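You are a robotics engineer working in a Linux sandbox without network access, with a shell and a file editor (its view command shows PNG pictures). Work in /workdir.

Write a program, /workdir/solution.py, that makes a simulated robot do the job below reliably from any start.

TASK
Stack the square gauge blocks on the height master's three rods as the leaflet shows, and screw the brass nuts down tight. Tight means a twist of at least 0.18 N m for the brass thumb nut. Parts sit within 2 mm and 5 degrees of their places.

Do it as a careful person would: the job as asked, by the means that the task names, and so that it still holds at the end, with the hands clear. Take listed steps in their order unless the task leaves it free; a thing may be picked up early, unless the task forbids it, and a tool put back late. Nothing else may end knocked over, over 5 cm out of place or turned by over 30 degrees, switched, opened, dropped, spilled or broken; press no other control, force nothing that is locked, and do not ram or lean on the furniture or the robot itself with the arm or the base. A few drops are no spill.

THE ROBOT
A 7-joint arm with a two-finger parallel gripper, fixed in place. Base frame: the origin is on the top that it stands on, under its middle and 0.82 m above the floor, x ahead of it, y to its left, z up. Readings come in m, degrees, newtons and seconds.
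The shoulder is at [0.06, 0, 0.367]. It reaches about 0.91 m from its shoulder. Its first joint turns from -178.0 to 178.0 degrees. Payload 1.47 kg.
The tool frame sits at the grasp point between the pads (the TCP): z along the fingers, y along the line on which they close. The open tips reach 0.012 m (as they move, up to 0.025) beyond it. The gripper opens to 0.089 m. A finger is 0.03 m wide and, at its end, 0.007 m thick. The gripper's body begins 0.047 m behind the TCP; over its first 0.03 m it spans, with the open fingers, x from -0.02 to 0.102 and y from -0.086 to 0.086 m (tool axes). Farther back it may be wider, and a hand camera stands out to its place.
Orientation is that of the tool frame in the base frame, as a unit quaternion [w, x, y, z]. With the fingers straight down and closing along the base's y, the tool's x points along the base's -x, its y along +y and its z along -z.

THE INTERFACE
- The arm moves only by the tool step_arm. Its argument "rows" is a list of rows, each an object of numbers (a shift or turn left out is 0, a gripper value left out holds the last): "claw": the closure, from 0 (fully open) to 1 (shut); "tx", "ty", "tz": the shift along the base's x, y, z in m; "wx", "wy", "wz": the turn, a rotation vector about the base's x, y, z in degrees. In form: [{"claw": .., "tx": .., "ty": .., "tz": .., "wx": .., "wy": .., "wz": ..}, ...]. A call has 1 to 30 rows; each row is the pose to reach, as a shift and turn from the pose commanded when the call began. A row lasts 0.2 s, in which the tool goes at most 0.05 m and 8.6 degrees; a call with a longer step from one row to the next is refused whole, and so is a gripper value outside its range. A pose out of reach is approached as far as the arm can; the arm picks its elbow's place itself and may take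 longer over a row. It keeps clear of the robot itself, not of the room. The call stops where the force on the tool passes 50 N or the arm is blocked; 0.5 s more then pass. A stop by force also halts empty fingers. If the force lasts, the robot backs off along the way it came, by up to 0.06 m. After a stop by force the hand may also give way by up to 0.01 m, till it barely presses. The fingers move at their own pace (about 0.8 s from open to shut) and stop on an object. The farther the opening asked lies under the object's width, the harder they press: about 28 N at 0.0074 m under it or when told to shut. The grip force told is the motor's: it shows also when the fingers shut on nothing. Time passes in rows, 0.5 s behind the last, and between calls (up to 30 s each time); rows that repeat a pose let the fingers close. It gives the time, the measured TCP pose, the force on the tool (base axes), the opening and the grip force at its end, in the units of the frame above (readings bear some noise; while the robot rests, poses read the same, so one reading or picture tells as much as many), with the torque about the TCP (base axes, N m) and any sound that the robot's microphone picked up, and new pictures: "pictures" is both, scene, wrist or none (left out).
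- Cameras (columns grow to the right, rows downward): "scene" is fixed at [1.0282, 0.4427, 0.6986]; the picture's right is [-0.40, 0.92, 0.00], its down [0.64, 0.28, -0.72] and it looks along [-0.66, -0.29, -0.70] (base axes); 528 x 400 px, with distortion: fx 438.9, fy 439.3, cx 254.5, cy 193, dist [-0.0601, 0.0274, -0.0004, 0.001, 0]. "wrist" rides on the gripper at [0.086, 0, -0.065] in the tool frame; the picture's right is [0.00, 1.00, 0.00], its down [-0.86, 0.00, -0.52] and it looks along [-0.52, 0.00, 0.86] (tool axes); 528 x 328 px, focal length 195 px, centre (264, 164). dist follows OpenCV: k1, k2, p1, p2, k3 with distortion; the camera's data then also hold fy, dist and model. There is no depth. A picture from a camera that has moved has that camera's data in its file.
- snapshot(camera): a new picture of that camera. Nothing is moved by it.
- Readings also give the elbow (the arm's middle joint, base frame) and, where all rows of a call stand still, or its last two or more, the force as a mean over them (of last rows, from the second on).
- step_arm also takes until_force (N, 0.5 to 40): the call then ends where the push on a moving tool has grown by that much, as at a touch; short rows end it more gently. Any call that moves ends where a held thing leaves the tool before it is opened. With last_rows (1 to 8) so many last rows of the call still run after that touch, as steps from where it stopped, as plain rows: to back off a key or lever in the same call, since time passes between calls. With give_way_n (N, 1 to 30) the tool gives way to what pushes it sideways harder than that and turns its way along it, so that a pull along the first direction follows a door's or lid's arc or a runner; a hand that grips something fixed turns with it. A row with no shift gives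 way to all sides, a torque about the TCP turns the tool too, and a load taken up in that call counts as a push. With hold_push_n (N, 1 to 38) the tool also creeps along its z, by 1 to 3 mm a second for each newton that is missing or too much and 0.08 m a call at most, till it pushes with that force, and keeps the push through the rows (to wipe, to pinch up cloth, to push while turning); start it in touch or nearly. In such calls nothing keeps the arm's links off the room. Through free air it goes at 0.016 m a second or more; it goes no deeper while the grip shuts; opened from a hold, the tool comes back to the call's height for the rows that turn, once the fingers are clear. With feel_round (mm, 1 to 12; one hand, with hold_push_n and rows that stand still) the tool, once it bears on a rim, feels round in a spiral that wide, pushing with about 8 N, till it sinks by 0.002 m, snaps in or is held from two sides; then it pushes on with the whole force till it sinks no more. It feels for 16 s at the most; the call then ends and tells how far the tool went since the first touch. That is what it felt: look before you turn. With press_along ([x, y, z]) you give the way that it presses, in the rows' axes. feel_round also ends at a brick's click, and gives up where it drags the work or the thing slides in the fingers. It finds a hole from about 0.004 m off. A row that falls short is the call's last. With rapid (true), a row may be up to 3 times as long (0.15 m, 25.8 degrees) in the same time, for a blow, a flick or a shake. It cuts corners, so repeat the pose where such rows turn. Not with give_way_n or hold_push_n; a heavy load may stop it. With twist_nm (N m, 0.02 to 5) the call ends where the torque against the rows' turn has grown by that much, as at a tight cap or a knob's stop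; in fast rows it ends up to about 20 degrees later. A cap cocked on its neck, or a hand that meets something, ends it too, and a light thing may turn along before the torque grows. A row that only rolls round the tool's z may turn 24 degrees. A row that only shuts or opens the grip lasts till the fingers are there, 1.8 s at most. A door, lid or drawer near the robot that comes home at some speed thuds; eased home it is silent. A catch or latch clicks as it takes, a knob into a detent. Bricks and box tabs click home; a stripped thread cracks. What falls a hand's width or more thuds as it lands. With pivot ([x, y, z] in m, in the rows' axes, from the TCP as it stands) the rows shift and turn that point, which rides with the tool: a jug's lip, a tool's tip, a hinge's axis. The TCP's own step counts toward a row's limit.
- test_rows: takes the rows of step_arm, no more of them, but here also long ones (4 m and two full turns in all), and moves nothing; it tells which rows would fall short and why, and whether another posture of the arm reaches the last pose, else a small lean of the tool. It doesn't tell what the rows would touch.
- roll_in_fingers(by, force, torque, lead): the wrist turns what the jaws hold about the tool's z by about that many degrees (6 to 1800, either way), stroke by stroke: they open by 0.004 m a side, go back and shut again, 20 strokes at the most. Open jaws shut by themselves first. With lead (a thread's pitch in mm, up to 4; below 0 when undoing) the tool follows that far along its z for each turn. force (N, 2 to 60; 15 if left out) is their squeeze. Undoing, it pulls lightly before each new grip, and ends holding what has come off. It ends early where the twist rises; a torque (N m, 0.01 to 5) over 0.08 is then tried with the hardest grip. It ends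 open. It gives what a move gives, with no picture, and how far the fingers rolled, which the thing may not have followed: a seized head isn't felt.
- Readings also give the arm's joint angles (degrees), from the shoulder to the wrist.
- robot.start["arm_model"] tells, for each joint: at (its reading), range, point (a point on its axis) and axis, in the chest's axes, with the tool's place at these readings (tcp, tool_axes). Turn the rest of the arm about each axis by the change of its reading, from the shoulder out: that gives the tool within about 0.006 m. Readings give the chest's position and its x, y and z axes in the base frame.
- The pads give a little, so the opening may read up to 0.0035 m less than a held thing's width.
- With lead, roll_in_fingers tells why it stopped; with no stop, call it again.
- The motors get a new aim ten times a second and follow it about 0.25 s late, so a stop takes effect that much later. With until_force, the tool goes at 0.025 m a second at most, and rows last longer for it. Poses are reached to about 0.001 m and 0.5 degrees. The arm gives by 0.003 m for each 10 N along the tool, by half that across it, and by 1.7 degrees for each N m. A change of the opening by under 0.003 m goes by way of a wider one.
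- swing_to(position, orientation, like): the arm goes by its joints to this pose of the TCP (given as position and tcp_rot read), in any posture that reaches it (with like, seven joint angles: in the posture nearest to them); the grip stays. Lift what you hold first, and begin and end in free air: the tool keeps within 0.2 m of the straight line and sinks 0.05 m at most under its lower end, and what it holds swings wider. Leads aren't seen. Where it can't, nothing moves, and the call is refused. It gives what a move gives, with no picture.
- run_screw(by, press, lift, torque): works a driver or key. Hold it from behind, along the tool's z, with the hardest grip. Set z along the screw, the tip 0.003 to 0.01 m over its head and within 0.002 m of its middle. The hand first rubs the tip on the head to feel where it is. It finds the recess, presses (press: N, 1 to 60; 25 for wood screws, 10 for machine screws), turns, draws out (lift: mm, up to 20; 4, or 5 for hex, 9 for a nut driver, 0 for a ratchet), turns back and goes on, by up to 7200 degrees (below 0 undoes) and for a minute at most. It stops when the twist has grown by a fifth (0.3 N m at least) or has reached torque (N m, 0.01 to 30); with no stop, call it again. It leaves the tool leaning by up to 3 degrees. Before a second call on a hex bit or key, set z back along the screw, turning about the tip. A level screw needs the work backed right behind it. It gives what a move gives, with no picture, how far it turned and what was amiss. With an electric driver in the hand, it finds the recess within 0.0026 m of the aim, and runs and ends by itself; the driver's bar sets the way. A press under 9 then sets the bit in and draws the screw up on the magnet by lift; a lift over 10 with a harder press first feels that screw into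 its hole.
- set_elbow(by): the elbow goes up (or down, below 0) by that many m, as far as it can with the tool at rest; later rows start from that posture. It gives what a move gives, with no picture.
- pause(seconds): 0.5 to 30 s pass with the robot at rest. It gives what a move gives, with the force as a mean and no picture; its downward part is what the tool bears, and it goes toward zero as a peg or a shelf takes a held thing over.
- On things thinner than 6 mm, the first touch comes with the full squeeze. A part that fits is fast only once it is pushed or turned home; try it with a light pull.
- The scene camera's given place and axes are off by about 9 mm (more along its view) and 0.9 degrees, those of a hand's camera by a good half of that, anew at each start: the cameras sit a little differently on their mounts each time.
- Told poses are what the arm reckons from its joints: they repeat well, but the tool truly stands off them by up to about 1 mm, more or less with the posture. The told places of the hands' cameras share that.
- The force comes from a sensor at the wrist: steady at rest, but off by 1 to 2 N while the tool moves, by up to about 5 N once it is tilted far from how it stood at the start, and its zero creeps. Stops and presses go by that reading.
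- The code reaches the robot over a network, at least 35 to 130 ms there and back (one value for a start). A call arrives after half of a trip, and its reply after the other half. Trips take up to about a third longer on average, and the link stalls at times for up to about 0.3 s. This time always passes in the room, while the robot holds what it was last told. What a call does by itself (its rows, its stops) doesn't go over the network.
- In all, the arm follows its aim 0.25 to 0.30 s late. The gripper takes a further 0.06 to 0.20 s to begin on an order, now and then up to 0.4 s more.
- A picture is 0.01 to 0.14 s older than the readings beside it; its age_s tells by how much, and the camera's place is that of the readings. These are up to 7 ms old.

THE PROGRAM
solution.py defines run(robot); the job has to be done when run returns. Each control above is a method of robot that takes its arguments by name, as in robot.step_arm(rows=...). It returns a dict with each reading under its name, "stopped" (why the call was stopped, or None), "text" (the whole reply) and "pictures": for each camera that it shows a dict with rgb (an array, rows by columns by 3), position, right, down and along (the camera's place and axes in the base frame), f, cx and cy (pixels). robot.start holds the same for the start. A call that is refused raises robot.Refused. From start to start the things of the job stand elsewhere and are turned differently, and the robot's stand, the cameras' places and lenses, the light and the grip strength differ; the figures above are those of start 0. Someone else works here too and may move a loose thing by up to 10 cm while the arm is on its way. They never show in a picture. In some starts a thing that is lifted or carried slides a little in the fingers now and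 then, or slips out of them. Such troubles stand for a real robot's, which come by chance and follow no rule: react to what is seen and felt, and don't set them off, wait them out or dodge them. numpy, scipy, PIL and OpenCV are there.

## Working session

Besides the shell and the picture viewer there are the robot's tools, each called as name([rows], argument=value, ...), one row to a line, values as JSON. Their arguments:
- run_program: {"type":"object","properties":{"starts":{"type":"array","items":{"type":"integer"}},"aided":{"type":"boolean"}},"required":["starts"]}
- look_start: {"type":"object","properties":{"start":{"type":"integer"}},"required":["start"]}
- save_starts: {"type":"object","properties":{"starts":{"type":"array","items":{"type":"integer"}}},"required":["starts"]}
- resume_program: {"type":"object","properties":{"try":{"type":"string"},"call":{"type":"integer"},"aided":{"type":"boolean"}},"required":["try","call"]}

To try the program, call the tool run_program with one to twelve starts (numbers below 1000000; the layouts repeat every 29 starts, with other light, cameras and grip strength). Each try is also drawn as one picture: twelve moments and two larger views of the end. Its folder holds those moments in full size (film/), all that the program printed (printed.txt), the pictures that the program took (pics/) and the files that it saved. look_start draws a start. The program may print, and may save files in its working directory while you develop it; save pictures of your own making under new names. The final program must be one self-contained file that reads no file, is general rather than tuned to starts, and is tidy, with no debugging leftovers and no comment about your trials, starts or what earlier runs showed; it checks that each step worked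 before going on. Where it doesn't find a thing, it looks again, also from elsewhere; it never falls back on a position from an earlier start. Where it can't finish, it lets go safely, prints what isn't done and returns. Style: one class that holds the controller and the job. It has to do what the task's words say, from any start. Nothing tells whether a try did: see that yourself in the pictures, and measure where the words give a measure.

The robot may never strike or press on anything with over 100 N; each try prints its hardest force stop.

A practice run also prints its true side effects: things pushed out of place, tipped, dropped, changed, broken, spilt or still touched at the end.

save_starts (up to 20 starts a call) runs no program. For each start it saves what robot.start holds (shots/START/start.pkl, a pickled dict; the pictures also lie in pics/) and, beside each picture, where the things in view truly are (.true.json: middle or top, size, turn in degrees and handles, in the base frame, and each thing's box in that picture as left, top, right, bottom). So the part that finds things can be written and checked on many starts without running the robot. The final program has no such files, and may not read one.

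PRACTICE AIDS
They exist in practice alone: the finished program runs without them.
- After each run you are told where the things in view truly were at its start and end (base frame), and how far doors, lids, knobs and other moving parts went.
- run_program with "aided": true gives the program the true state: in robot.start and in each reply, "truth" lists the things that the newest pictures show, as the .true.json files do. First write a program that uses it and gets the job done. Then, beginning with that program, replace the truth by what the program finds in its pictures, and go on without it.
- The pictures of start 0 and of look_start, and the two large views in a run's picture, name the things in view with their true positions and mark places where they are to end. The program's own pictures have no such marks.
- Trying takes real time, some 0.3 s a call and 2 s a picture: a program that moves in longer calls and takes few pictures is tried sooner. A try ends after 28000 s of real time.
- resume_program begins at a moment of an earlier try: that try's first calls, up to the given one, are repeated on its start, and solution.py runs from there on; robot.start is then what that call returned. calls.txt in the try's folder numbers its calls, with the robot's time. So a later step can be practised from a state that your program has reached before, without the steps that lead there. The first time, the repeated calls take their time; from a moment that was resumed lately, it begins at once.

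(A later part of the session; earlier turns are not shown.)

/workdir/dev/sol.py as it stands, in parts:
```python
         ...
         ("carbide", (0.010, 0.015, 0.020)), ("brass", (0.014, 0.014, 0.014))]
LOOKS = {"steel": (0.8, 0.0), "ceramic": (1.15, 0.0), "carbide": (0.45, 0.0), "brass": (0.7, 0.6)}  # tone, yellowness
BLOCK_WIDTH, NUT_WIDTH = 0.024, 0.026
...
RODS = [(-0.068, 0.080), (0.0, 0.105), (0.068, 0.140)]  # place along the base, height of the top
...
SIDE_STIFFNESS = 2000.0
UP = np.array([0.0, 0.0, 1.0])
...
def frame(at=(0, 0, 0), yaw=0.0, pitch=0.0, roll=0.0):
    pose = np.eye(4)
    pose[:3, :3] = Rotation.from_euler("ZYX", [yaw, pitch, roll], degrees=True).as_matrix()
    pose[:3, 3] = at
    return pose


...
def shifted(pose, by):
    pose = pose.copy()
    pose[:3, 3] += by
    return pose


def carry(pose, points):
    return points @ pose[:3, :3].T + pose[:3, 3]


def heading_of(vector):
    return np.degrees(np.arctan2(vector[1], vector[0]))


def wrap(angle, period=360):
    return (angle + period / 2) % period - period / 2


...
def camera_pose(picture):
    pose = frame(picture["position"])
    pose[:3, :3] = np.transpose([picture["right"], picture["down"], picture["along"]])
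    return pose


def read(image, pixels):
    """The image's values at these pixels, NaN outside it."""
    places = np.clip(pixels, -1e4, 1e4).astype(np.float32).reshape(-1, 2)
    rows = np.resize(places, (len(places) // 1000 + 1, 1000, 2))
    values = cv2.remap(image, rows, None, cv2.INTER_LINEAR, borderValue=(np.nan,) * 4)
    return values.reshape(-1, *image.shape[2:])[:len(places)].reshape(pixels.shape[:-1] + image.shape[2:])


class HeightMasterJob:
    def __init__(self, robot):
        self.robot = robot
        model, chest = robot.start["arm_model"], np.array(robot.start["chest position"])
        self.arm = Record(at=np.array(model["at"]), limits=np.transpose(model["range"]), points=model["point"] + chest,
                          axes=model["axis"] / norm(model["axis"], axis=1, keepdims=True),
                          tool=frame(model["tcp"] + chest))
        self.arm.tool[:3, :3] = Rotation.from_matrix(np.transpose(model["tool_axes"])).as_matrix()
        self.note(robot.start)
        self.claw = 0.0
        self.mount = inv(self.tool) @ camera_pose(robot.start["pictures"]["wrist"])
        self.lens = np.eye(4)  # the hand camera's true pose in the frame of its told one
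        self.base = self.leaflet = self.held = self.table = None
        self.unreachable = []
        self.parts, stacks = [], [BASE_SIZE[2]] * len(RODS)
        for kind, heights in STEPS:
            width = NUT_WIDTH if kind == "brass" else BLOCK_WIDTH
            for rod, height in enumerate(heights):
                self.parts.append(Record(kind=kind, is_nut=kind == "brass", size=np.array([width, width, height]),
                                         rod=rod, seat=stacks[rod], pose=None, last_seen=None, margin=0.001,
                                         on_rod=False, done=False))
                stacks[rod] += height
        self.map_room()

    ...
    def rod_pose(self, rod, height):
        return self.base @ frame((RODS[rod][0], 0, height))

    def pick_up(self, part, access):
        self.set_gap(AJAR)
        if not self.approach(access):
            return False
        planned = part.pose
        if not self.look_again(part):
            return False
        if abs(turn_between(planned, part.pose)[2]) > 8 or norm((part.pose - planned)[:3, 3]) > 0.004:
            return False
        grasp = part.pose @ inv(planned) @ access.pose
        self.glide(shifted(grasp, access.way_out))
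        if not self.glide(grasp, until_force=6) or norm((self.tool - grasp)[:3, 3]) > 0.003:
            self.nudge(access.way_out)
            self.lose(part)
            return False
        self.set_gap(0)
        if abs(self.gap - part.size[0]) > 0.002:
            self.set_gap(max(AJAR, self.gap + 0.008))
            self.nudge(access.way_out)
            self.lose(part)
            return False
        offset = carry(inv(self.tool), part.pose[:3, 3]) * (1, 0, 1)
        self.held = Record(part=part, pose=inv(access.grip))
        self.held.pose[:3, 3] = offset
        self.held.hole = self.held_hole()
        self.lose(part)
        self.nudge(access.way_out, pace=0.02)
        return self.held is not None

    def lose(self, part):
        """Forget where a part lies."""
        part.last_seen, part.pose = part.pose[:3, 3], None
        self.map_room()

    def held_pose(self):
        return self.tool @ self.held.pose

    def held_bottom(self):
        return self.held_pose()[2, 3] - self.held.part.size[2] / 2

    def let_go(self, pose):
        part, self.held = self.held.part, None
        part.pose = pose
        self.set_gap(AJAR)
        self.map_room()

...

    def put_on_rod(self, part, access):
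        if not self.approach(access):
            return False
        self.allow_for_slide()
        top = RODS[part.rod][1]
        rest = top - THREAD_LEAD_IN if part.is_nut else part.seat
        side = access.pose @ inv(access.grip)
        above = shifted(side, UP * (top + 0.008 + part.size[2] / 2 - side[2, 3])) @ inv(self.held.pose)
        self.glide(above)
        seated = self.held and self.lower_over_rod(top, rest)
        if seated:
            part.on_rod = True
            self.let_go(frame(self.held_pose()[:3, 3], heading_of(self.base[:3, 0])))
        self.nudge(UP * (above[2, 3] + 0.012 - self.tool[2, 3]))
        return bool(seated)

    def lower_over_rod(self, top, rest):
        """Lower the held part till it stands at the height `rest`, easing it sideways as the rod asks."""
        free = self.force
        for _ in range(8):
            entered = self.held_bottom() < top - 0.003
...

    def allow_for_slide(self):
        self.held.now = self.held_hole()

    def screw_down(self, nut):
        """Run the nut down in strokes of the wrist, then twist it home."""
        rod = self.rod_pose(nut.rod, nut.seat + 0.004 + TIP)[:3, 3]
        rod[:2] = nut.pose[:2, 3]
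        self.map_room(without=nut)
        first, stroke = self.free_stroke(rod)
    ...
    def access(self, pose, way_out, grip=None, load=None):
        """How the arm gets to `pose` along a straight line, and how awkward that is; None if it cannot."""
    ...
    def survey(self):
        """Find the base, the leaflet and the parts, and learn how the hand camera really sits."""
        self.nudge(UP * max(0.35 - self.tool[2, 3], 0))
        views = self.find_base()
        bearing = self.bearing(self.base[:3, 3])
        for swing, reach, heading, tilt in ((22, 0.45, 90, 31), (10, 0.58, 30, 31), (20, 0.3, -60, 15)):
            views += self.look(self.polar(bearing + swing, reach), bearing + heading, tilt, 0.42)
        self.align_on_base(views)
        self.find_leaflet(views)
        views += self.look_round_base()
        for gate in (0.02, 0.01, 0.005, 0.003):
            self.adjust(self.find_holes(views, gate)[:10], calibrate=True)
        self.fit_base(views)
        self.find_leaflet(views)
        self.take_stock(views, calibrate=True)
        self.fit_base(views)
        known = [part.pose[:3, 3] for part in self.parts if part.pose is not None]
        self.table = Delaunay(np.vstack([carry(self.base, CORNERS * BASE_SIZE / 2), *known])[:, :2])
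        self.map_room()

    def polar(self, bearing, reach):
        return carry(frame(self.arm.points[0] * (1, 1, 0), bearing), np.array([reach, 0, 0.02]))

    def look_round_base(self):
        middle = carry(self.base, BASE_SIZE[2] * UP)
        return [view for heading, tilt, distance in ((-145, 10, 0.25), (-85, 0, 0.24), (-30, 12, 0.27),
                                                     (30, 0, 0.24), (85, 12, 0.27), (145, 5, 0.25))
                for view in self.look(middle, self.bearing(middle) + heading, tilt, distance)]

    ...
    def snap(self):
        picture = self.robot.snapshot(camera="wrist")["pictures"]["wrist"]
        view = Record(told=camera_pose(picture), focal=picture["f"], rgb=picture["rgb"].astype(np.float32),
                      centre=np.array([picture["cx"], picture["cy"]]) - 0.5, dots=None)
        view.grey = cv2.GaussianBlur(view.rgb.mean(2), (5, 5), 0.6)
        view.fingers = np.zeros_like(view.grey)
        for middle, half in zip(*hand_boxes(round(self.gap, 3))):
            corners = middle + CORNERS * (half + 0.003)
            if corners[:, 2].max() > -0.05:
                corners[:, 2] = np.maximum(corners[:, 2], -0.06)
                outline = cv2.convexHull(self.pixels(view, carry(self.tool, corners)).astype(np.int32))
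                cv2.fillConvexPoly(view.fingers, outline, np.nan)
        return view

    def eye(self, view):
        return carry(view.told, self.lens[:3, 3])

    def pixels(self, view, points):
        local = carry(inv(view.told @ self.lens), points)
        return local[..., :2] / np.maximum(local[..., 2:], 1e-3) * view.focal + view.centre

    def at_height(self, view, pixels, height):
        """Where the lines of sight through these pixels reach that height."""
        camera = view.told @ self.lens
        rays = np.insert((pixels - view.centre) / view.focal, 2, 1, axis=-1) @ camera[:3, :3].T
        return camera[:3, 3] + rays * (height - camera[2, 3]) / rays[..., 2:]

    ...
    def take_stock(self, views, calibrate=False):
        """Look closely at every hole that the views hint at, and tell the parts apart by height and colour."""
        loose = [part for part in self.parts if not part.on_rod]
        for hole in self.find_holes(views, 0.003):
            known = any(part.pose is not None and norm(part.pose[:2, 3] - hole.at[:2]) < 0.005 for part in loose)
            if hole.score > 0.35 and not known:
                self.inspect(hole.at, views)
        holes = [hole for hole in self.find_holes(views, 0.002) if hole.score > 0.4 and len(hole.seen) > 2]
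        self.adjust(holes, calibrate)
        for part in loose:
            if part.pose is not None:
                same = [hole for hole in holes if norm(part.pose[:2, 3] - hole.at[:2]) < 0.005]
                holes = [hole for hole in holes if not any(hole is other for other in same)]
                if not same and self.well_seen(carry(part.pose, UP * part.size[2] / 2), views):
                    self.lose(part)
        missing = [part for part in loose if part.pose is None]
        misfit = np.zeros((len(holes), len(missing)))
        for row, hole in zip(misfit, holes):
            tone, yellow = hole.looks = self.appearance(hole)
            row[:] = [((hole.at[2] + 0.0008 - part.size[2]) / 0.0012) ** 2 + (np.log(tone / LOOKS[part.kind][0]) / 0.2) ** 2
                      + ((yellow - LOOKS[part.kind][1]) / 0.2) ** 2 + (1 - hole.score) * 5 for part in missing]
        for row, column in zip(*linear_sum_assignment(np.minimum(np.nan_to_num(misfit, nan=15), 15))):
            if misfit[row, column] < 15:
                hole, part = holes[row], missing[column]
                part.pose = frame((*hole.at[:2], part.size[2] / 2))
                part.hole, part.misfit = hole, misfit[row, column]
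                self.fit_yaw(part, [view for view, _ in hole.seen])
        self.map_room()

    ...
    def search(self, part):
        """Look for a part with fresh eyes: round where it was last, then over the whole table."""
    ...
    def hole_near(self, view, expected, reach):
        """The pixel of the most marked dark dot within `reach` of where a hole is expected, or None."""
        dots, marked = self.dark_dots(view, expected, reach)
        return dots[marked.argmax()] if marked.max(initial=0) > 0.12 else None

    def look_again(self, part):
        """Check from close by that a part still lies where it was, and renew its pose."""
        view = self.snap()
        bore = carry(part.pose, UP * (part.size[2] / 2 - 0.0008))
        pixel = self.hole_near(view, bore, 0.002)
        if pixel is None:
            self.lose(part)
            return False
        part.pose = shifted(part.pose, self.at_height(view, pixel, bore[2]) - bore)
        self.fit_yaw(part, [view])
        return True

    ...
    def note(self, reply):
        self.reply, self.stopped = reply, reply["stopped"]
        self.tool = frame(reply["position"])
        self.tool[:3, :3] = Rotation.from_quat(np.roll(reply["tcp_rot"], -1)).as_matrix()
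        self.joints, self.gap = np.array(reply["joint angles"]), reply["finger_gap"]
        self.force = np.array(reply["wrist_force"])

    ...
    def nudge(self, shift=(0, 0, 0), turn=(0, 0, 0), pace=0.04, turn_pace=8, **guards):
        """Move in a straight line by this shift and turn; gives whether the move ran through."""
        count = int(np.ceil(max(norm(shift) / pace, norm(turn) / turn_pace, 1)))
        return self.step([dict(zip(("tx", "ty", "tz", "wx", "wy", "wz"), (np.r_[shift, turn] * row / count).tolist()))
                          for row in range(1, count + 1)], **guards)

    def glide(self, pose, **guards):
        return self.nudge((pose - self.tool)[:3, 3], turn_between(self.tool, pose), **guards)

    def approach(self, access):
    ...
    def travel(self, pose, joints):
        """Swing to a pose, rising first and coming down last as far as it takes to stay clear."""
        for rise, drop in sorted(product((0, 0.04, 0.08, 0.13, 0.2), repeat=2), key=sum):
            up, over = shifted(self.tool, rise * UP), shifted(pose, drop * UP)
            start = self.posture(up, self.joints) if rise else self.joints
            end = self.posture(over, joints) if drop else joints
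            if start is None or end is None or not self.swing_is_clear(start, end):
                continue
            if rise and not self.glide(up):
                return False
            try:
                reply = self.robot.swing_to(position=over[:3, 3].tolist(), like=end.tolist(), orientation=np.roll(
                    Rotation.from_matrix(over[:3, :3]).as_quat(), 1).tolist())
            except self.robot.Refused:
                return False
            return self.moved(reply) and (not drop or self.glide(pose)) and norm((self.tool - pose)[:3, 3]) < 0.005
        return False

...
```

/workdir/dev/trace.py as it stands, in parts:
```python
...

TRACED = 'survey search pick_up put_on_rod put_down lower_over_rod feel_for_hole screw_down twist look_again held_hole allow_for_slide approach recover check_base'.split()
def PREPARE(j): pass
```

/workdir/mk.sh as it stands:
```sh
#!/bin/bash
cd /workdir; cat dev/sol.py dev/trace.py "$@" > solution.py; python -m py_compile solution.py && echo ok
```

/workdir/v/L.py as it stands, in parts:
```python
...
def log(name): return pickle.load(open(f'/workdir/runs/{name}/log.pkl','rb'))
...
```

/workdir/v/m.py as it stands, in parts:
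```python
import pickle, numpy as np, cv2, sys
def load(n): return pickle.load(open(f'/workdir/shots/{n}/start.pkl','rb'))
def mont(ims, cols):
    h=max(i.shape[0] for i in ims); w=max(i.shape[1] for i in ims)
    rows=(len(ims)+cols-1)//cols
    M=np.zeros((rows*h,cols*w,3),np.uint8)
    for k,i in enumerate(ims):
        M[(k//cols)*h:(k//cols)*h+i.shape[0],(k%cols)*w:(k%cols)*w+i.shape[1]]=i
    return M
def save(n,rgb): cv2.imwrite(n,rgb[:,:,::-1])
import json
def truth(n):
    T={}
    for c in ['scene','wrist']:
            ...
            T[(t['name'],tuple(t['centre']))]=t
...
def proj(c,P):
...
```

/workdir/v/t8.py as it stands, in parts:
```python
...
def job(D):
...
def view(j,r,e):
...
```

```bash
cd /workdir/v; cat > t11.py <<'E'
from t8 import *
def fit(P):
    A=np.vstack([np.c_[t[:3,:3],np.eye(3)] for t,c in P]); b=np.concatenate([c[:3,3]-t[:3,3] for t,c in P])
    return np.linalg.lstsq(A,b,rcond=None)[0]
for name in sys.argv[1:]:
    D=log(name); j,r=job(D)
    x=fit([(e['tool0'],camera_pose(e['reply']['pictures']['wrist'])) for e in D['log'] if e['call']=='snapshot' and 'survey' in e['stack']]); d=x[3:]; j.mount[:3,3]=x[:3]; print(name,x*1000)
    for e in D['log']:
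        if e['call']=='snapshot' and 'look_again' in e['stack']: surveyed=e['parts'][e['part']]
        if e['call']=='snapshot' and 'held_hole' in e['stack']:
            v=view(j,r,e); p=j.parts[e['part']]
            if 'pick_up' in e['stack']:
                held=e['held'].copy(); held[:3,3]=(held[:3,3]-j.tool[:3,:3].T@d)*(1,0,1); hd=heading_of(j.tool[:3,1])
                s=f"{e['part']} surv {(carry(inv(j.tool@held),surveyed[:3,3])[:2]*1000).round(1)}"
            pose=j.tool@held; bore=carry(pose,UP*(p.size[2]/2-.0008)); px=j.hole_near(v,bore,.004)
            h=None if px is None else (carry(inv(pose),j.at_height(v,px,bore[2]))[:2]*1000).round(1)
            T=[t for t in e['reply']['truth'] if p.kind in t['name'] and norm(t['centre']-pose[:3,3])<.01]
            s+=f" hole {h} true {(carry(inv(pose),np.array(T[0]['centre']))*1000).round(1) if T else None}"
            if 'allow_for_slide' in e['stack']: rod=j.rod_pose(p.rod,0)[:2,3]; print(s,'turn',round(wrap(heading_of(j.tool[:3,1])-hd)))
        if e['call']=='step_arm' and 'lower_over_rod' in e['stack']:
            j.note(e['reply']); pose=shifted(j.tool,d)@held; b=carry(pose,-UP*p.size[2]/2)
            if 'until_force' in e['kw']: print('       ',((b[:2]-rod)*1000).round(1),round((b[2]-RODS[p.rod][1])*1000,1),np.round(j.force,1),'S' if j.stopped else '', 'FEEL' if 'feel_round' in e['kw'] else '')
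E
python t11.py 014_start0 014_start3
```

```text
014_start0 [ 86.202   -0.0625 -64.3537   0.6285   0.1635   0.3434]
0 surv [-1.1 -0.2] hole [-0.5 -0.8] true [-1.6  0.3  0.1] hole [ 1.3 -0.6] true [-1.9  0.8 -2. ] turn 8
        [-0.1  0.5] -9.2 [-0.1  0.  -0.4]  
        [-0.   0.4] -55.0 [0.3 0.3 0.2] S 
1 surv [-0.8 -0.6] hole [-0.5 -0.7] true [-1.7 -0.2  0.4] hole [-0.9  0.6] true [-1.  -1.4  0.1] turn -94
        [0.6 0.6] -0.8 [-1.5 -0.1 -0.1] S 
        [-0.2 -0.8] -81.9 [-0.2 -0.1  1. ] S 
2 surv [-0.1  1.9] hole [ 0.6 -0.6] true [-0.7  1.1  0.1] hole [ 0.8 -0.2] true [-0.1  1.1 -0.3] turn 55
        [0.1 0.2] -8.3 [ 0.2  0.2 -2.9]  
        [-0.1  0.5] -117.0 [ 0.1  0.2 -2.9] S 
3 surv [-0.8  1. ] hole [-1.7 -0.5] true [-2.3  0.5  0.9] hole [-1.3 -0.9] true [-2.5  1.1  0.1] turn -36
        [1.  0.3] -7.9 [0.  2.8 0.5]  
        [0.9 0.7] -39.8 [ 0.4 -0.1  0.4] S 
4 surv [-0.   0.5] hole [ 0.3 -0.1] true [ 0.7 -0.3  0.9] hole [ 1.1 -1. ] true [-1.5  0.6  0.8] turn -121
        [0.4 0.3] -8.7 [-0.4 -0.1 -0.2]  
        [0.3 0.1] -28.0 [-1.6 -0.5 -0.2] S 
        [ 0.3 -0.1] -52.0 [-1.4 -0.4  1.3] S 
5 surv [0.3 1. ] hole [ 0.5 -0.2] true [0.5 0.6 0.6] hole [2.1 0.3] true [ 0.7  0.8 -1.1] turn -14
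        [-0.6  0.7] -9.3 [ 0.2  0.1 -2. ]  
        [-0.1 -0.1] -34.8 [ 2.9 -0.3 -6.7] S 
        [-0.1 -0.3] -35.4 [-0.8 -2.3 -6.1] S 
        [-0.1 -0.1] -34.8 [-0.8 -0.8 -2.4] S 
        [ 0.  -0.3] -65.4 [-1.   1.4 -0.1] S 
6 surv [-1.5  0.2] hole [-0.7 -0.4] true [-1.8  0.2  0.3] hole [-1.2 -0.5] true [-1.7  0.6  0.4] turn 20
        [0.6 0.1] -7.9 [0.  2.7 0.2]  
        [0.4 0.4] -22.0 [0.1 0.2 0.6] S 
7 surv [-1.6  0.3] hole [-0.2 -0. ] true [-2.5 -0.2  0.8] hole [ 0.8 -1. ] true [-2.5  1.  -1.3] turn 28
        [0.4 0.3] -9.4 [ 0.   2.1 -0.7]  
        [1.2 1.4] -25.2 [-1.1 -0.5  1.3] S 
8 surv [-0.6  0.3] hole [-0.7 -0.4] true [-1.1  1.   0.2] hole [-0.3 -0.7] true [-1.4  0.5  0.3] turn -21
        [0.7 0.5] -10.8 [-1.6 -1.1 -2. ]  
        [0.3 0.3] -32.2 [-0.9 -0.3  0.3] S 
9 surv [-0.3  0.6] hole [-0.6 -0.3] true [-1.2  0.1  0.3] hole [-0.9 -0.1] true [-1.7  0.6  0.8] turn 52
        [-0.2  0. ] -6.0 [-0.2 -0.3  0.5] S 
10 surv [-0.1  0.7] hole [-0.6 -0.2] true [-1.4  0.4  0.3] hole [-0.8 -0.1] true [-0.6  0.6  0.5] turn 22
        [-0.1 -0.1] -6.1 [-0.4  0.   0.7] S 
11 surv [ 1.  -0.6] hole [ 0.2 -0.1] true [ 1.4 -0.1  0.1] hole [ 0.5 -0.1] true [ 1.4  0.4 -0.2] turn -38
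        [ 1.  -0.1] -1.8 [-0.3 -0.9 -0.3] S 
        [ 0.7 -0.7] -8.4 [ 0.2 -1.3  0.7] S 
014_start3 [ 86.3471   0.1045 -64.6984   0.4856   0.144   -0.2425]
0 surv [-0.8  0.4] hole [-0.7 -0.5] true [-2.2  0.   0.1] hole [-0.5 -0.6] true [-1.5 -0.6 -0.6] turn -13
        [0.1 0.1] -9.1 [ 0.  -0.2 -0.8]  
        [0.5 0. ] -57.0 [-0.1  0.5  0.5] S 
1 surv [-0.6 -1.2] hole [0.3 0.8] true [ 0.3  0.2 -0.2] hole [0.4 0.7] true [-0.4  0.4 -0.3] turn -26
        [-0.3  0.6] -1.1 [-0.1 -0.4 -0.7] S 
        [ 0.  -0.7] -82.1 [ 0.  -0.5  0. ] S 
2 surv [-1.2 -0.4] hole [-0.3  0. ] true [-2.2  0.5 -0.1] hole [-0.2  0.1] true [-1.3  0.7 -0.4] turn 31
        [-0.3  0.1] -9.7 [-0.8  0.1 -1.8]  
        [-0.6  0.1] -117.2 [ 0.1  0.4 -1.9] S 
3 surv [-0.7  0. ] hole [-0.3 -0. ] true [-1.9 -0.4  0.5] hole [-0.1 -0.8] true [-1.1 -0.2  0.2] turn -39
        [ 0.9 -0.4] -8.3 [-0.7  1.9  0.1]  
        [ 0.5 -0.4] -37.2 [0.1 0.6 0.2] S 
4 surv [-0.7  0.2] hole [ 0.1 -0.7] true [-1.5 -0.5  0.4] hole [ 0.2 -0.7] true [-1.9 -0.2 -0.2] turn -1
        [-0.2  0.6] -9.9 [-0.1  0.1 -0.8]  
        [0.3 0.6] -52.1 [-0.2  0.   0.9] S 
5 surv [-0.9 -0.5] hole [-0.4  0.6] true [-0.4 -0.8  0.4] hole [-0.  -0.7] true [-0.7 -0.7  0.1] turn 26
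        [ 1.  -0.2] -2.2 [ 0.  -0.8 -0.8] S 
        [ 1.2 -1.2] -67.0 [-0.5  0.2  0.6] S 
6 surv [-0.3 -0.5] hole [0.2 0.5] true [-0.6 -0.5 -0.2] hole [ 0.1 -1.1] true [-0.  -0.7 -0.3] turn -26
        [ 0.2 -0.3] -8.9 [ 0.8 -2.1 -0.4]  
        [ 0.6 -0.3] -22.1 [-0.3 -0.2  0.5] S 
7 surv [-1.1 -1. ] hole [ 0.  -0.4] true [-1.6 -1.2  0.2] hole [-0.  -0.5] true [-1.6 -0.9 -0.1] turn 2
        [0.1 0.4] -8.9 [ 0.1  0.3 -1. ]  
        [0.2 0.6] -26.8 [-0.3  0.1  0.3] S 
8 surv [-1.3  0.7] hole [-0.2 -0.5] true [-1.6 -1.2 -0. ] hole [-0.4 -1.2] true [-2.3 -0.4 -0.2] turn 23
        [0.9 0.3] -9.3 [-0.1  0.4 -1.3]  
        [1.3 0.8] -31.9 [ 0.2  0.4 -0.1] S 
9 surv [0.3 1.2] hole [-0.6 -0.1] true [-1.2  0.3 -0.1] hole [-0.5  0.1] true [-0.3  0.8 -0.1] turn 23
        [1.  0.6] -0.6 [0.7 0.7 0. ] S 
        [-1.2  0.7] -9.9 [-9.8 -0.6 12.2]  
```

```bash
cd /workdir/v; cat > t12.py <<'E'
from t8 import *
from m import mont,save
ims=[]
for name in sys.argv[1:]:
    D=log(name); j,r=job(D)
    for e in D['log']:
        if e['call']=='snapshot' and 'allow_for_slide' in e['stack']:
            v=view(j,r,e); p=j.parts[e['part']]; pose=e['tool0']@e['held']
            c=j.pixels(v,pose[:3,3]); x0,y0=int(c[0])-40,int(c[1])-55; K=3
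            im=cv2.resize(e['reply']['pictures']['wrist']['rgb'][y0:y0+100,x0:x0+80],None,fx=K,fy=K,interpolation=cv2.INTER_CUBIC)
            for P,col in ((carry(pose,UP*p.size[2]/2),(255,0,0)),(j.rod_pose(p.rod,RODS[p.rod][1])[:3,3],(0,255,0))):
                q=(j.pixels(v,P)-(x0,y0)+.5)*K-.5; cv2.circle(im,tuple(q.round().astype(int)),1,col,-1)
            ims.append(im)
save('a.png',mont(ims,6))
E
python t12.py 014_start0 014_start3
```

```text
(no output)
```

View /workdir/v/a.png

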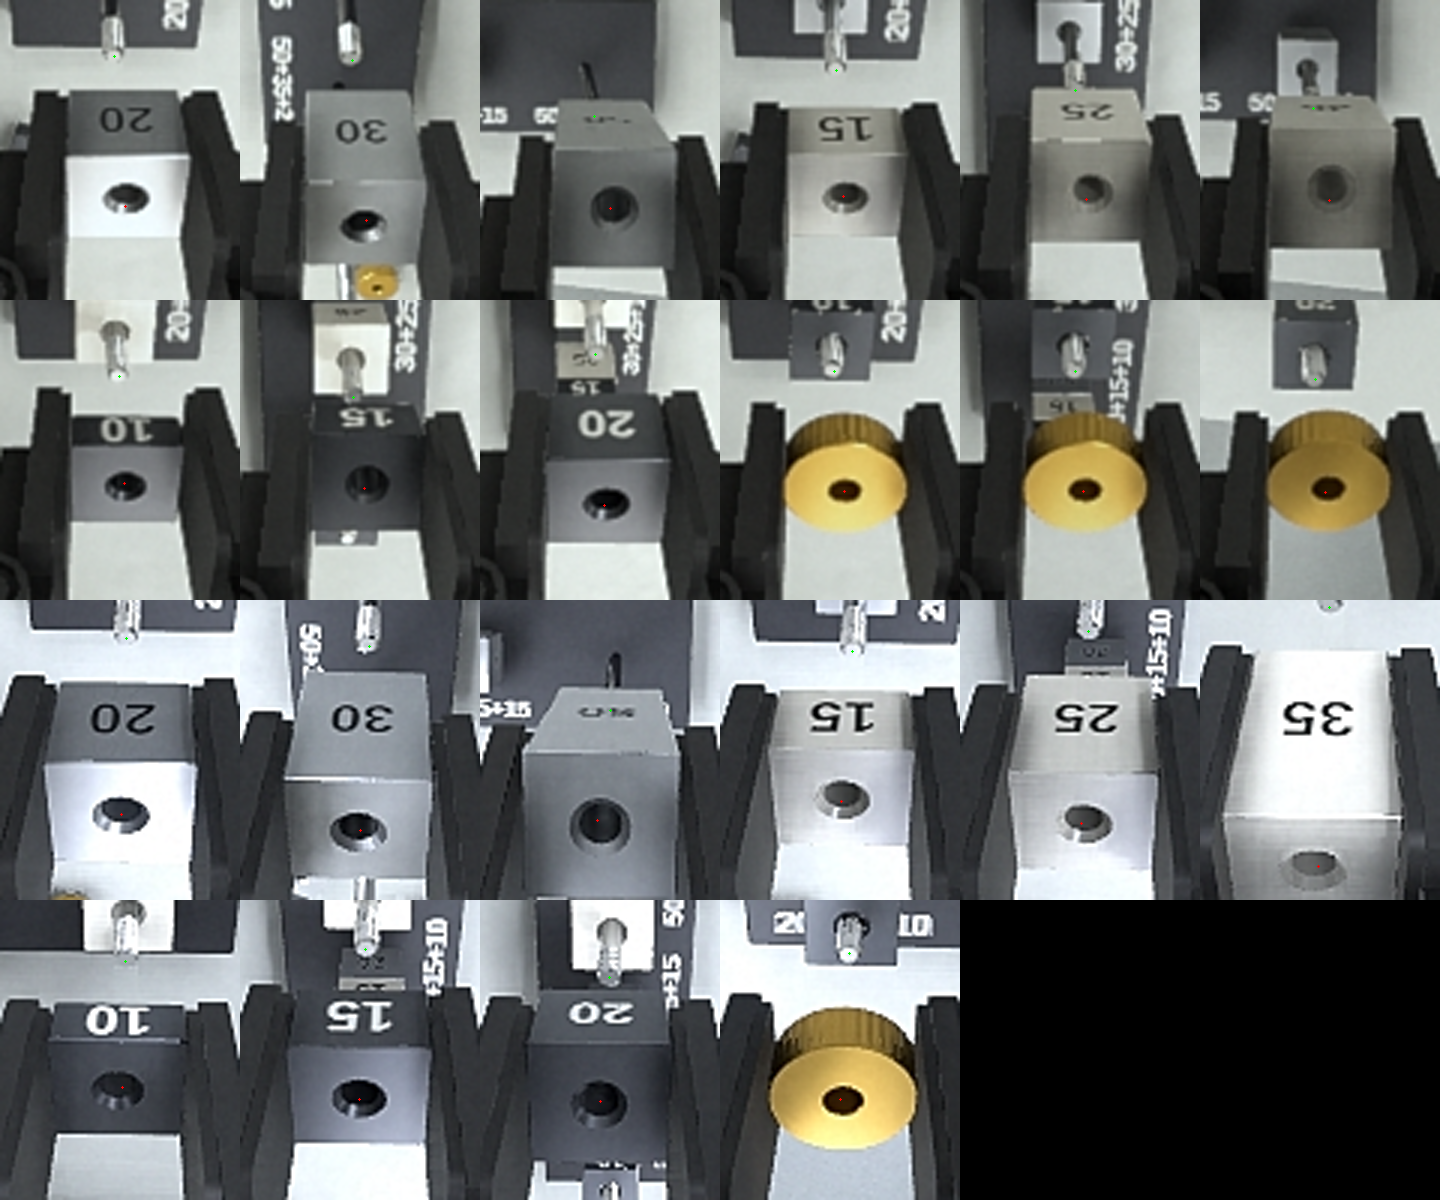

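```bash
cd /workdir/v; cat > t11.py <<'E'
from t8 import *
def fit(P):
    A=np.vstack([np.c_[t[:3,:3],np.eye(3)] for t,c in P]); b=np.concatenate([c[:3,3]-t[:3,3] for t,c in P])
    return np.linalg.lstsq(A,b,rcond=None)[0]
for name in sys.argv[1:]:
    D=log(name); j,r=job(D)
    x=fit([(e['tool0'],camera_pose(e['reply']['pictures']['wrist'])) for e in D['log'] if e['call']=='snapshot' and 'survey' in e['stack']]); d=x[3:]; j.mount[:3,3]=x[:3]; print(name,x*1000)
    out=[]
    for e in D['log']:
        if e['call']=='snapshot' and 'held_hole' in e['stack']:
            v=view(j,r,e); p=j.parts[e['part']]
            if 'pick_up' in e['stack']: held=e['held'].copy()
            pose=j.tool@held; bore=carry(pose,UP*(p.size[2]/2-(.0003 if p.is_nut else .0012))); px=j.hole_near(v,bore,.004)
            h=carry(inv(pose),j.at_height(v,px,bore[2]))
            if 'pick_up' in e['stack']: held=held@frame((h[0],h[1],0))
            else: held=held@frame((0,h[1],0)); rod=j.rod_pose(p.rod,0)[:2,3]; out.append([p.rod,f"{e['part']} hd {heading_of(pose[:3,0]):.0f} dx {h[0]*1000:.1f}"])
        if e['call']=='step_arm' and 'lower_over_rod' in e['stack']:
            j.note(e['reply']); pose=shifted(j.tool,d)@held; b=carry(pose,-UP*p.size[2]/2)
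            if 'until_force' in e['kw']: out[-1][1]+=f" | {((b[:2]-rod)*1000).round(1)} {(b[2]-RODS[p.rod][1])*1000:.0f} F{np.round(j.force[:2]).astype(int)}"
    for o in sorted(out): print(*o)
E
python t11.py 014_start0 014_start3
```

```text
014_start0 [ 86.202   -0.0625 -64.3537   0.6285   0.1635   0.3434]
0 0 hd 52 dx 1.8 | [ 0.1 -0.2] -9 F[0 0] | [ 0.1 -0.3] -55 F[0 0]
0 3 hd 52 dx 0.4 | [ 0.6 -1.7] -8 F[0 3] | [ 0.5 -1.3] -39 F[0 0]
0 6 hd 51 dx -0.5 | [ 0.5 -0.8] -8 F[0 3] | [ 0.4 -0.5] -22 F[0 0]
0 9 hd 52 dx -0.4 | [0.1 0.3] -6 F[0 0]
1 1 hd -129 dx -0.4 | [1.4 0.7] -0 F[-2  0] | [ 0.6 -0.7] -81 F[0 0]
1 10 hd 52 dx -0.2 | [0.1 0.1] -6 F[0 0]
1 4 hd 52 dx 0.9 | [ 1.3 -0.2] -8 F[0 0] | [ 1.2 -0.4] -28 F[-2  0] | [ 1.2 -0.6] -52 F[-1  0]
1 7 hd 51 dx 1.0 | [ 1.1 -0.4] -9 F[0 2] | [1.8 0.6] -25 F[-1  0]
2 11 hd 142 dx 0.2 | [0.1 0.6] -1 F[ 0 -1] | [-0.2 -0. ] -8 F[ 0 -1]
2 2 hd 141 dx 0.2 | [-0.2  0.7] -8 F[0 0] | [-0.4  1. ] -117 F[0 0]
2 5 hd 141 dx 1.7 | [-1.1  0.8] -9 F[0 0] | [-0.6 -0.1] -34 F[3 0] | [-0.6 -0.2] -35 F[-1 -2] | [-0.6 -0.1] -34 F[-1 -1] | [-0.5 -0.2] -65 F[-1  1]
2 8 hd 51 dx 0.5 | [ 0.9 -0.5] -10 F[-2 -1] | [ 0.4 -0.8] -32 F[-1  0]
014_start3 [ 86.3471   0.1045 -64.6984   0.4856   0.144   -0.2425]
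0 0 hd 52 dx 0.3 | [-0.4 -1.4] -9 F[0 0] | [ 0.  -1.5] -57 F[0 0]
0 3 hd 53 dx 0.1 | [ 0.9 -1.7] -9 F[-1  2] | [ 0.5 -1.7] -37 F[0 1]
0 6 hd -38 dx -0.0 | [-0.8 -0.8] -9 F[ 1 -2] | [-0.5 -0.7] -22 F[0 0]
0 9 hd 143 dx 0.2 | [1.3 0.4] -1 F[1 1] | [-0.9  0.4] -10 F[-10  -1]
1 1 hd -128 dx 0.1 | [0.6 0.5] -1 F[0 0] | [ 0.9 -0.7] -82 F[0 0]
1 4 hd 53 dx 0.0 | [-0.1 -0.4] -10 F[0 0] | [ 0.4 -0.3] -52 F[0 0]
1 7 hd 53 dx -0.1 | [ 0.1 -0.5] -9 F[0 0] | [ 0.2 -0.3] -27 F[0 0]
2 2 hd 142 dx 0.0 | [ 0.1 -0.4] -10 F[-1  0] | [-0.2 -0.4] -117 F[0 0]
2 5 hd -38 dx 0.1 | [-0.5  0.3] -2 F[ 0 -1] | [-0.4 -0.7] -67 F[0 0]
2 8 hd 52 dx -0.1 | [ 1.2 -0.8] -10 F[0 0] | [ 1.7 -0.4] -32 F[0 0]
```

```bash
cd /workdir; python v/L.py 014_start0 200 285 | grep -v "set_gap" | cut -c1-190
```

```text
200 p9 g/put_on_ro/g/approach/travel swing_to | t288 [384.6, 102.5, 218.5] F[-0.4, -0.1, -0.2] Mz0.00 g26.0 
201 p9 g/put_on_ro/g/approach/travel/glide [3] tz=-80.5  | t289 [385.3, 102.9, 137.7] F[-0.2, -0.3, -0.2] Mz-0.01 g26.0 
      # approach -> True
202 p9 g/put_on_ro/g/allow_for/g/held_hole/snap snapshot
      # held_hole -> [-0.0006 -0.0002  0.0062]
      # allow_for_slide -> None
203 p9 g/put_on_ro/glide [1] tx=-0.8,ty=-0.6,tz=-21.7,wz=-0.3  | t290 [383.1, 102.1, 115.5] F[-0.5, -0.3, -0.2] Mz-0.01 g26.0 
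204 p9 g/put_on_ro/g/lower_ove [1] tz=-18.0 until_force=5 | t292 [384.0, 102.6, 102.0] F[-0.2, -0.3, 0.5] Mz-0.01 g26.0 stopped in row 1: the force on the tool changed by as much a
      # lower_over_rod -> True
206 p9 g/put_on_ro [1] tz=26.1  | t294 [383.5, 101.5, 127.9] F[-0.5, -0.2, 0.3] Mz-0.01 g36.0 
      # put_on_rod -> True
207 p9 screw_dow/g/approach/travel swing_to | t297 [384.6, 102.7, 137.4] F[-0.2, -0.2, -0.1] Mz-0.01 g36.0 
      # approach -> True
208 p9 screw_dow/glide [2] tx=-0.4,tz=-40.4 until_force=6 | t299 [383.6, 103.0, 96.6] F[-0.1, -0.3, 0.3] Mz0.00 g36.0 
209 p9 screw_dow/g/twist [1]   | t300 [383.5, 103.0, 96.7] F[-0.3, -0.1, 0.4] Mz-0.01 g36.0 
210 p9 screw_dow/g/twist/glide [1] tx=0.7,tz=0.3  | t300 [384.5, 103.4, 97.6] F[-0.2, -0.3, 0.1] Mz-0.01 g36.0 
212 p9 screw_dow/g/twist [11] tz=-0.7,wz=-260.0 twist_nm=0.08 | t305 [383.7, 102.4, 95.7] F[-3.1, -1.0, 0.1] Mz0.02 g25.6 
      # twist -> 259.93017587084177
214 p9 screw_dow/g/twist [11] wz=260.0  | t309 [384.4, 103.2, 96.3] F[-0.4, -0.2, 0.1] Mz-0.01 g35.5 
215 p9 screw_dow/g/twist/glide [1] ty=-0.3,tz=0.7,wz=-0.4  | t310 [384.7, 103.4, 97.2] F[-0.3, -0.3, 0.2] Mz-0.01 g35.5 
217 p9 screw_dow/g/twist [11] tz=-0.7,wz=-260.0 twist_nm=0.08 | t314 [383.8, 102.2, 96.3] F[-3.8, -1.6, 2.0] Mz0.02 g26.0 
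      # twist -> 260.4387988812546
219 p9 screw_dow/g/twist [11] wz=260.7  | t318 [384.2, 102.9, 96.3] F[-0.4, 0.0, -0.1] Mz0.00 g36.4 
220 p9 screw_dow/g/twist/glide [1] tz=0.7,wy=-0.3,wz=-0.8  | t319 [383.8, 102.6, 97.4] F[-0.2, 0.0, 0.3] Mz-0.01 g36.4 
222 p9 screw_dow/g/twist [11] tz=-0.7,wz=-260.0 twist_nm=0.08 | t323 [384.2, 102.8, 96.6] F[-1.3, -0.8, 0.3] Mz-0.02 g25.6 
      # twist -> 260.1848571582864
224 p9 screw_dow/g/twist [11] wz=260.3  | t327 [384.7, 103.1, 96.6] F[-0.3, 0.0, 0.4] Mz-0.01 g36.4 
225 p9 screw_dow/g/twist/glide [1] tx=-0.5,tz=0.4  | t328 [383.7, 102.7, 96.4] F[-0.5, 0.0, 0.2] Mz-0.01 g36.4 
227 p9 screw_dow/g/twist [11] tz=-0.7,wz=-260.0 twist_nm=0.08 | t332 [383.7, 101.9, 95.6] F[-1.1, -0.5, 0.6] Mz0.02 g25.6 
      # twist -> 260.4389045180237
229 p9 screw_dow/g/twist [11] wz=260.4  | t336 [384.1, 103.3, 96.4] F[-0.4, -0.3, 0.4] Mz-0.01 g35.5 
230 p9 screw_dow/g/twist/glide [1] ty=-0.4,tz=0.6,wy=0.3  | t337 [384.6, 102.2, 96.3] F[-0.4, -0.2, 0.3] Mz-0.01 g35.5 
232 p9 screw_dow/g/twist [11] tz=-0.7,wz=-260.0 twist_nm=0.08 | t341 [384.2, 102.7, 95.6] F[-2.7, 2.3, 0.3] Mz0.02 g26.0 
      # twist -> 260.28049137539455
234 p9 screw_dow/g/twist [11] wz=259.9  | t345 [384.1, 101.9, 96.1] F[-0.3, -0.2, 0.1] Mz-0.01 g35.5 
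235 p9 screw_dow/g/twist/glide [1] ty=1.0,tz=0.9  | t346 [383.7, 102.9, 97.1] F[-0.1, -0.4, 0.3] Mz-0.01 g35.5 
237 p9 screw_dow/g/twist [11] tz=-0.7,wz=-260.0 twist_nm=0.08 | t350 [383.6, 102.0, 96.4] F[-2.4, -2.8, 1.5] Mz0.00 g25.6 
      # twist -> 260.5979267043018
239 p9 screw_dow/g/twist [11] wz=260.2  | t354 [384.4, 103.3, 96.3] F[-0.2, -0.1, 0.4] Mz-0.01 g35.5 
240 p9 screw_dow/g/twist/glide [1] ty=-0.4,tz=0.7  | t355 [384.0, 102.1, 97.3] F[-0.3, -0.2, 0.2] Mz-0.01 g35.5 
242 p9 screw_dow/g/twist [11] tz=-0.7,wz=-260.0 twist_nm=0.08 | t359 [383.8, 102.6, 96.7] F[-0.3, -0.5, 0.6] Mz0.01 g26.0 
      # twist -> 260.0258696348038
244 p9 screw_dow/g/twist [11] wz=260.0  | t363 [383.6, 102.7, 96.0] F[-0.2, -0.5, -0.2] Mz0.00 g35.5 
245 p9 screw_dow/g/twist/glide [1] tx=0.6,tz=1.0,wx=0.3  | t364 [384.5, 102.8, 97.2] F[-0.5, -0.2, 0.4] Mz-0.01 g35.5 
247 p9 screw_dow/g/twist [11] tz=-0.7,wz=-260.0 twist_nm=0.08 | t369 [383.8, 102.5, 96.3] F[-3.3, -2.0, 1.3] Mz0.00 g26.0 
      # twist -> 260.34349075149896
249 p9 screw_dow/g/twist [11] wz=260.7  | t374 [384.2, 102.8, 96.5] F[-0.6, -0.3, 0.1] Mz-0.01 g35.5 
250 p9 screw_dow/g/twist/glide [1] tz=0.5,wz=-0.5  | t374 [384.6, 102.9, 96.6] F[-0.2, -0.1, 0.2] Mz-0.01 g35.5 
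252 p9 screw_dow/g/twist [11] tz=-0.7,wz=-260.0 twist_nm=0.08 | t377 [383.9, 102.2, 96.2] F[-0.4, -0.1, 0.5] Mz-0.03 g25.6 stopped in row 5: the torque grew by the amount asked; the c
      # twist -> 81.58256483435255
254 p9 screw_dow/g/twist [4] wz=81.6  | t380 [383.9, 102.1, 96.3] F[-0.3, -0.2, 0.4] Mz0.00 g36.0 
255 p9 screw_dow/g/twist/glide [1] tx=0.3,ty=0.8,tz=0.7,wz=-0.4  | t381 [383.8, 102.6, 97.0] F[-0.5, -0.2, 0.2] Mz0.00 g36.0 
257 p9 screw_dow/g/twist [25] tz=-0.3,wz=-100.0 twist_nm=0.19999999999999998 | t385 [383.6, 102.7, 96.9] F[-0.7, 0.3, 1.3] Mz-0.14 g26.0 stopped in row 5: the torque grew by the amount asked
      # twist -> 18.010994557164167
259 p9 screw_dow/g/twist [1] wz=17.9  | t387 [383.7, 102.5, 96.9] F[-0.3, -0.3, 0.2] Mz-0.01 g36.0 
260 p9 screw_dow/g/twist/glide [1] tx=0.5,ty=0.4  | t388 [384.7, 102.9, 97.1] F[-0.5, -0.5, 0.4] Mz-0.01 g36.0 
262 p9 screw_dow/g/twist [25] tz=-0.3,wz=-100.0 twist_nm=0.19999999999999998 | t390 [383.9, 102.3, 96.8] F[-0.3, 0.4, 0.3] Mz-0.13 g25.6 stopped in row 3: the torque grew by the amount asked
      # twist -> 3.3433547341452936
264 p9 screw_dow/g/twist [1] wz=3.2  | t392 [383.9, 102.3, 96.7] F[-0.4, -0.4, 0.5] Mz0.00 g36.0 
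265 p9 screw_dow/g/twist/glide [1] tx=0.3,ty=0.6,tz=0.3  | t393 [384.0, 102.2, 96.7] F[-0.4, -0.4, 0.3] Mz0.00 g36.0 
267 p9 screw_dow/g/twist [25] tz=-0.3,wz=-100.0 twist_nm=0.19999999999999998 | t404 [384.8, 103.0, 96.6] F[0.4, -0.3, 0.4] Mz0.23 g25.6 
      # twist -> 99.43884736297994
269 p9 screw_dow/g/twist [5] wz=100.0  | t407 [384.2, 102.8, 96.5] F[-0.2, -0.2, 0.2] Mz0.00 g36.0 
270 p9 screw_dow/g/twist/glide [1] tz=0.5,wz=-0.4  | t408 [384.1, 102.7, 97.7] F[-0.3, -0.3, 0.2] Mz0.00 g36.0 
272 p9 screw_dow/g/twist [25] tz=-0.3,wz=-100.0 twist_nm=0.4 | t418 [384.7, 103.2, 96.9] F[0.0, -0.3, 0.4] Mz0.17 g25.6 
      # twist -> 99.6947685218147
274 p9 screw_dow [2] tz=50.0  | t420 [383.9, 103.3, 147.3] F[-0.3, -0.2, 0.3] Mz0.00 g36.0 
      # screw_down -> None
275 p10 g/pick_up/g/approach/travel/glide [2] tz=40.0  | t421 [384.1, 103.1, 187.2] F[-0.2, -0.5, 0.4] Mz-0.01 g36.0 
276 p10 g/pick_up/g/approach/travel swing_to | t423 [548.2, 350.6, 138.1] F[-0.2, -0.6, 0.3] Mz0.00 g36.0 
277 p10 g/pick_up/g/approach/travel/glide [2] ty=0.3,tz=-40.1,wx=0.3,wz=-0.3  | t424 [548.0, 351.4, 98.0] F[-0.4, -0.2, 0.3] Mz0.00 g36.0 
      # approach -> True
278 p10 g/pick_up/g/look_agai/snap snapshot
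      # look_again -> True
279 p10 g/pick_up/glide [1] ty=-0.9,wx=-0.3,wz=0.3  | t425 [547.4, 350.2, 98.2] F[-0.1, -0.2, 0.3] Mz0.00 g36.0 
280 p10 g/pick_up/glide [2] tx=0.5,ty=0.3,tz=-70.2 until_force=6 | t428 [548.7, 350.7, 28.0] F[-0.3, -0.4, 0.4] Mz-0.01 g36.0 
282 p10 g/pick_up/g/held_hole/snap snapshot
      # held_hole -> [-0.     -0.0002  0.0062]
283 p10 g/pick_up [4] tz=70.0  | t431 [547.6, 350.3, 97.8] F[-0.2, -0.3, -0.4] Mz0.00 g26.0 
      # pick_up -> True
284 p10 g/put_on_ro/g/approach/travel swing_to | t433 [427.0, 155.5, 243.4] F[-0.3, -0.1, -0.2] Mz0.00 g26.0 
285 p10 g/put_on_ro/g/approach/travel/glide [3] tz=-80.4  | t434 [427.3, 156.0, 162.9] F[-0.1, -0.2, -0.1] Mz0.00 g26.0 
      # approach -> True
```

```bash
cd /workdir; cp dev/sol.py dev/sol_v1.py; cat > /tmp/ed.py <<'E'
import re
s=open('/workdir/dev/sol.py').read()
def rep(a,b,n=1):
    global s
    assert s.count(a)>=1,a
    assert n==0 or s.count(a)==n,(a,s.count(a))
    s=s.replace(a,b)
def method(name,new):
    """replace a method by new text"""
    global s
    m=re.search(r'    def '+name+r'\(.*?\n(?=\n    (def |@|# ---)|\n\ndef )',s,re.S); assert m,name
    s=s[:m.start()]+new.strip('\n')+'\n'+s[m.end():] if new else s[:m.start()]+s[m.end()+1:]
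def done(): open('/workdir/dev/sol.py','w').write(s)
E
cp /tmp/ed.py dev/ed.py; cd dev; python - <<'E'
from ed import *
import ed
rep('"carbide": (0.45, 0.0), "brass": (0.7, 0.6)}','"carbide": (0.43, 0.0), "brass": (0.65, 0.6)}')
rep('"steel": (0.8, 0.0)','"steel": (0.82, 0.0)')
rep('''rod=rod, seat=stacks[rod], pose=None''','''bore=height / 2 - (0.0003 if kind == "brass" else 0.0012),
                                         rod=rod, seat=stacks[rod], pose=None''')
rep('''        self.note(robot.start)
''','''        self.bias = np.zeros(3)  # takes the told tool positions to where the hand camera's data put the tool
        self.note(robot.start)
''')
rep('''        self.unreachable = []
''','''        self.unreachable = []
        self.rod_shifts = np.zeros((len(RODS), 3))
''')
rep('self.tool = frame(reply["position"])','self.tool = frame(reply["position"] + self.bias)')
rep('position=over[:3, 3].tolist()','position=(over[:3, 3] - self.bias).tolist()')
rep('view = Record(told=camera_pose(picture),','view = Record(told=camera_pose(picture), tool=shifted(self.tool, -self.bias),\n                     ')
rep('''        views += self.look_round_base()
        for gate''','''        views += self.look_round_base()
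        self.fit_mount(views)
        for gate''')
rep('''    def polar(self''','''    def fit_mount(self, views):
        """Split the offset of the camera's told place from the tool's into what turns with the hand and the rest."""
        offsets = np.linalg.lstsq(np.vstack([np.c_[view.tool[:3, :3], np.eye(3)] for view in views]),
                                  np.ravel([(view.told - view.tool @ self.mount)[:3, 3] for view in views]), 0.1)[0]
        self.mount, self.bias = shifted(self.mount, offsets[:3]), offsets[3:]

    def polar(self''')
rep('hole.at[2] + 0.0008 - part.size[2]','hole.at[2] - part.size[2] / 2 - part.bore')
rep('carry(part.pose, UP * (part.size[2] / 2 - 0.0008))','carry(part.pose, UP * part.bore)')
rep('''        return self.base @ frame((RODS[rod][0], 0, height))''','''        return shifted(self.base @ frame((RODS[rod][0], 0, height)), self.rod_shifts[rod])''')
rep('''        self.held.hole = self.held_hole()
        self.lose(part)
        self.nudge(access.way_out, pace=0.02)
''','''        self.held.pose = self.held.pose @ frame(self.held_hole(0.004) / 2)
        self.lose(part)
        self.nudge(access.way_out, pace=0.02)
''')
method('held_hole','''
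    def held_hole(self, reach):
        """How far from its reckoned place the held part's hole shows, on the plane of its top and in its frame."""
        view = self.snap()
        pose = view.told @ inv(self.mount) @ self.held.pose @ frame(UP * self.held.part.bore)
        pixel = self.hole_near(view, pose[:3, 3], reach)
        return np.zeros(3) if pixel is None else carry(inv(pose), self.at_height(view, pixel, pose[2, 3]))
''')
method('allow_for_slide','''
    def allow_for_slide(self):
        """See how far the held part has slid down between the fingers, and how far they have given sideways."""
        seen = self.held_hole(0.008)
        eye = carry(inv(self.held.pose), (self.mount @ self.lens)[:3, 3]) - UP * self.held.part.bore
        drop = np.clip(seen[0] * eye[2] / eye[0], 0, 0.012) if seen[0] > 0.001 and eye[0] > 0.4 * eye[2] else 0
        self.held.pose = self.held.pose @ frame((0 if drop else seen[0] / 2, seen[1] * 0.7, -drop))
''')
method('put_on_rod','''
    def put_on_rod(self, part, access):
        if not self.approach(access):
            return False
        self.allow_for_slide()
        top = RODS[part.rod][1]
        above = access.pose @ inv(access.grip)
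        above[:3, 3] = self.rod_pose(part.rod, top + 0.006 + part.size[2] / 2)[:3, 3]
        above = above @ inv(self.held.pose)
        if self.start_on_rod(above, top):
            if not part.is_nut:
                self.slide_down(part.seat)
            if self.held:
                miss = (self.held_pose() - self.rod_pose(part.rod, 0))[:3, 3] * (1, 1, 0)
                self.rod_shifts += np.outer(np.where(np.arange(len(RODS)) == part.rod, 0.6, 0.3), miss)
                part.on_rod = True
                self.let_go(frame(self.held_pose()[:3, 3], heading_of(self.base[:3, 0])))
        self.nudge(UP * (above[2, 3] + 0.014 - self.tool[2, 3]))
        return part.on_rod
''')
method('lower_over_rod','''
    def start_on_rod(self, above, top):
        """Come down from `above`, and then from places in rings about it, till the held part slips over the rod."""
        spots = [np.zeros(3)] + [carry(frame(yaw=yaw), np.array([0.0012 * ring, 0, 0]))
                                 for ring in (1, 2, 3) for yaw in range(0, 360, 60 // ring)]
        pull = np.zeros(3)
        while spots and self.held:
            spot = spots.pop(int(np.argmin([norm(spot - pull) for spot in spots])))
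            self.glide(shifted(above, spot))
            free = self.force
            self.nudge(-0.016 * UP, pace=0.003, until_force=4)
            if self.held and self.held_bottom() < top - 0.0035:
                self.ease(free)
                return True
            pull = np.clip(pull + (self.force - free) * (1, 1, 0) / SIDE_STIFFNESS, -0.0007, 0.0007)
            self.nudge(UP * (above[2, 3] - self.tool[2, 3]), until_force=8)
        return False

    def ease(self, free):
        """Give way sideways to what the rod asks."""
        shift = (self.force - free) * (1, 1, 0) / SIDE_STIFFNESS
        if norm(shift) > 0.0004:
            self.nudge(shift)

    def slide_down(self, seat):
        """Lower the held block along its rod till it stands on the seat."""
        free = self.force
        for push in (5, 5, 5, 8, 8, 8, 12, 12):
            self.nudge(UP * (seat - 0.006 - self.held_bottom()), until_force=push)
            if not self.held or self.held_bottom() < seat + 0.002:
                return
            self.ease(free)
''')
method('feel_for_hole','')
done()
E
cd ..; sed -i "s/lower_over_rod feel_for_hole/start_on_rod slide_down/" dev/trace.py; ./mk.sh; grep -n "roll_in" dev/e*.py | head
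```

```text
ok
dev/e4.py:19:    o=b.up(robot.roll_in_fingers(by=360,force=15,torque=0.25,lead=1.0)); print(o['text']); print('real',time.time()-t0); tr()
dev/e4.py:20:    o=b.up(robot.roll_in_fingers(by=720,force=15,torque=0.25,lead=1.0)); print(o['text']); print('real',time.time()-t0); tr()
dev/e5.py:24:            o=b.up(robot.roll_in_fingers(by=120,force=15,torque=0.25,lead=1.0)); print(o['text']); print('real',time.time()-t0); tr()
dev/e6.py:22:        reset(); o=b.up(robot.roll_in_fingers(by=120,force=30,torque=tq,lead=1.0)); print('RIF',tq,o['fingers rolled'],o['strokes'],o['stopped'],o.get('heard')); tr(); b.claw=cl(0.038)
```

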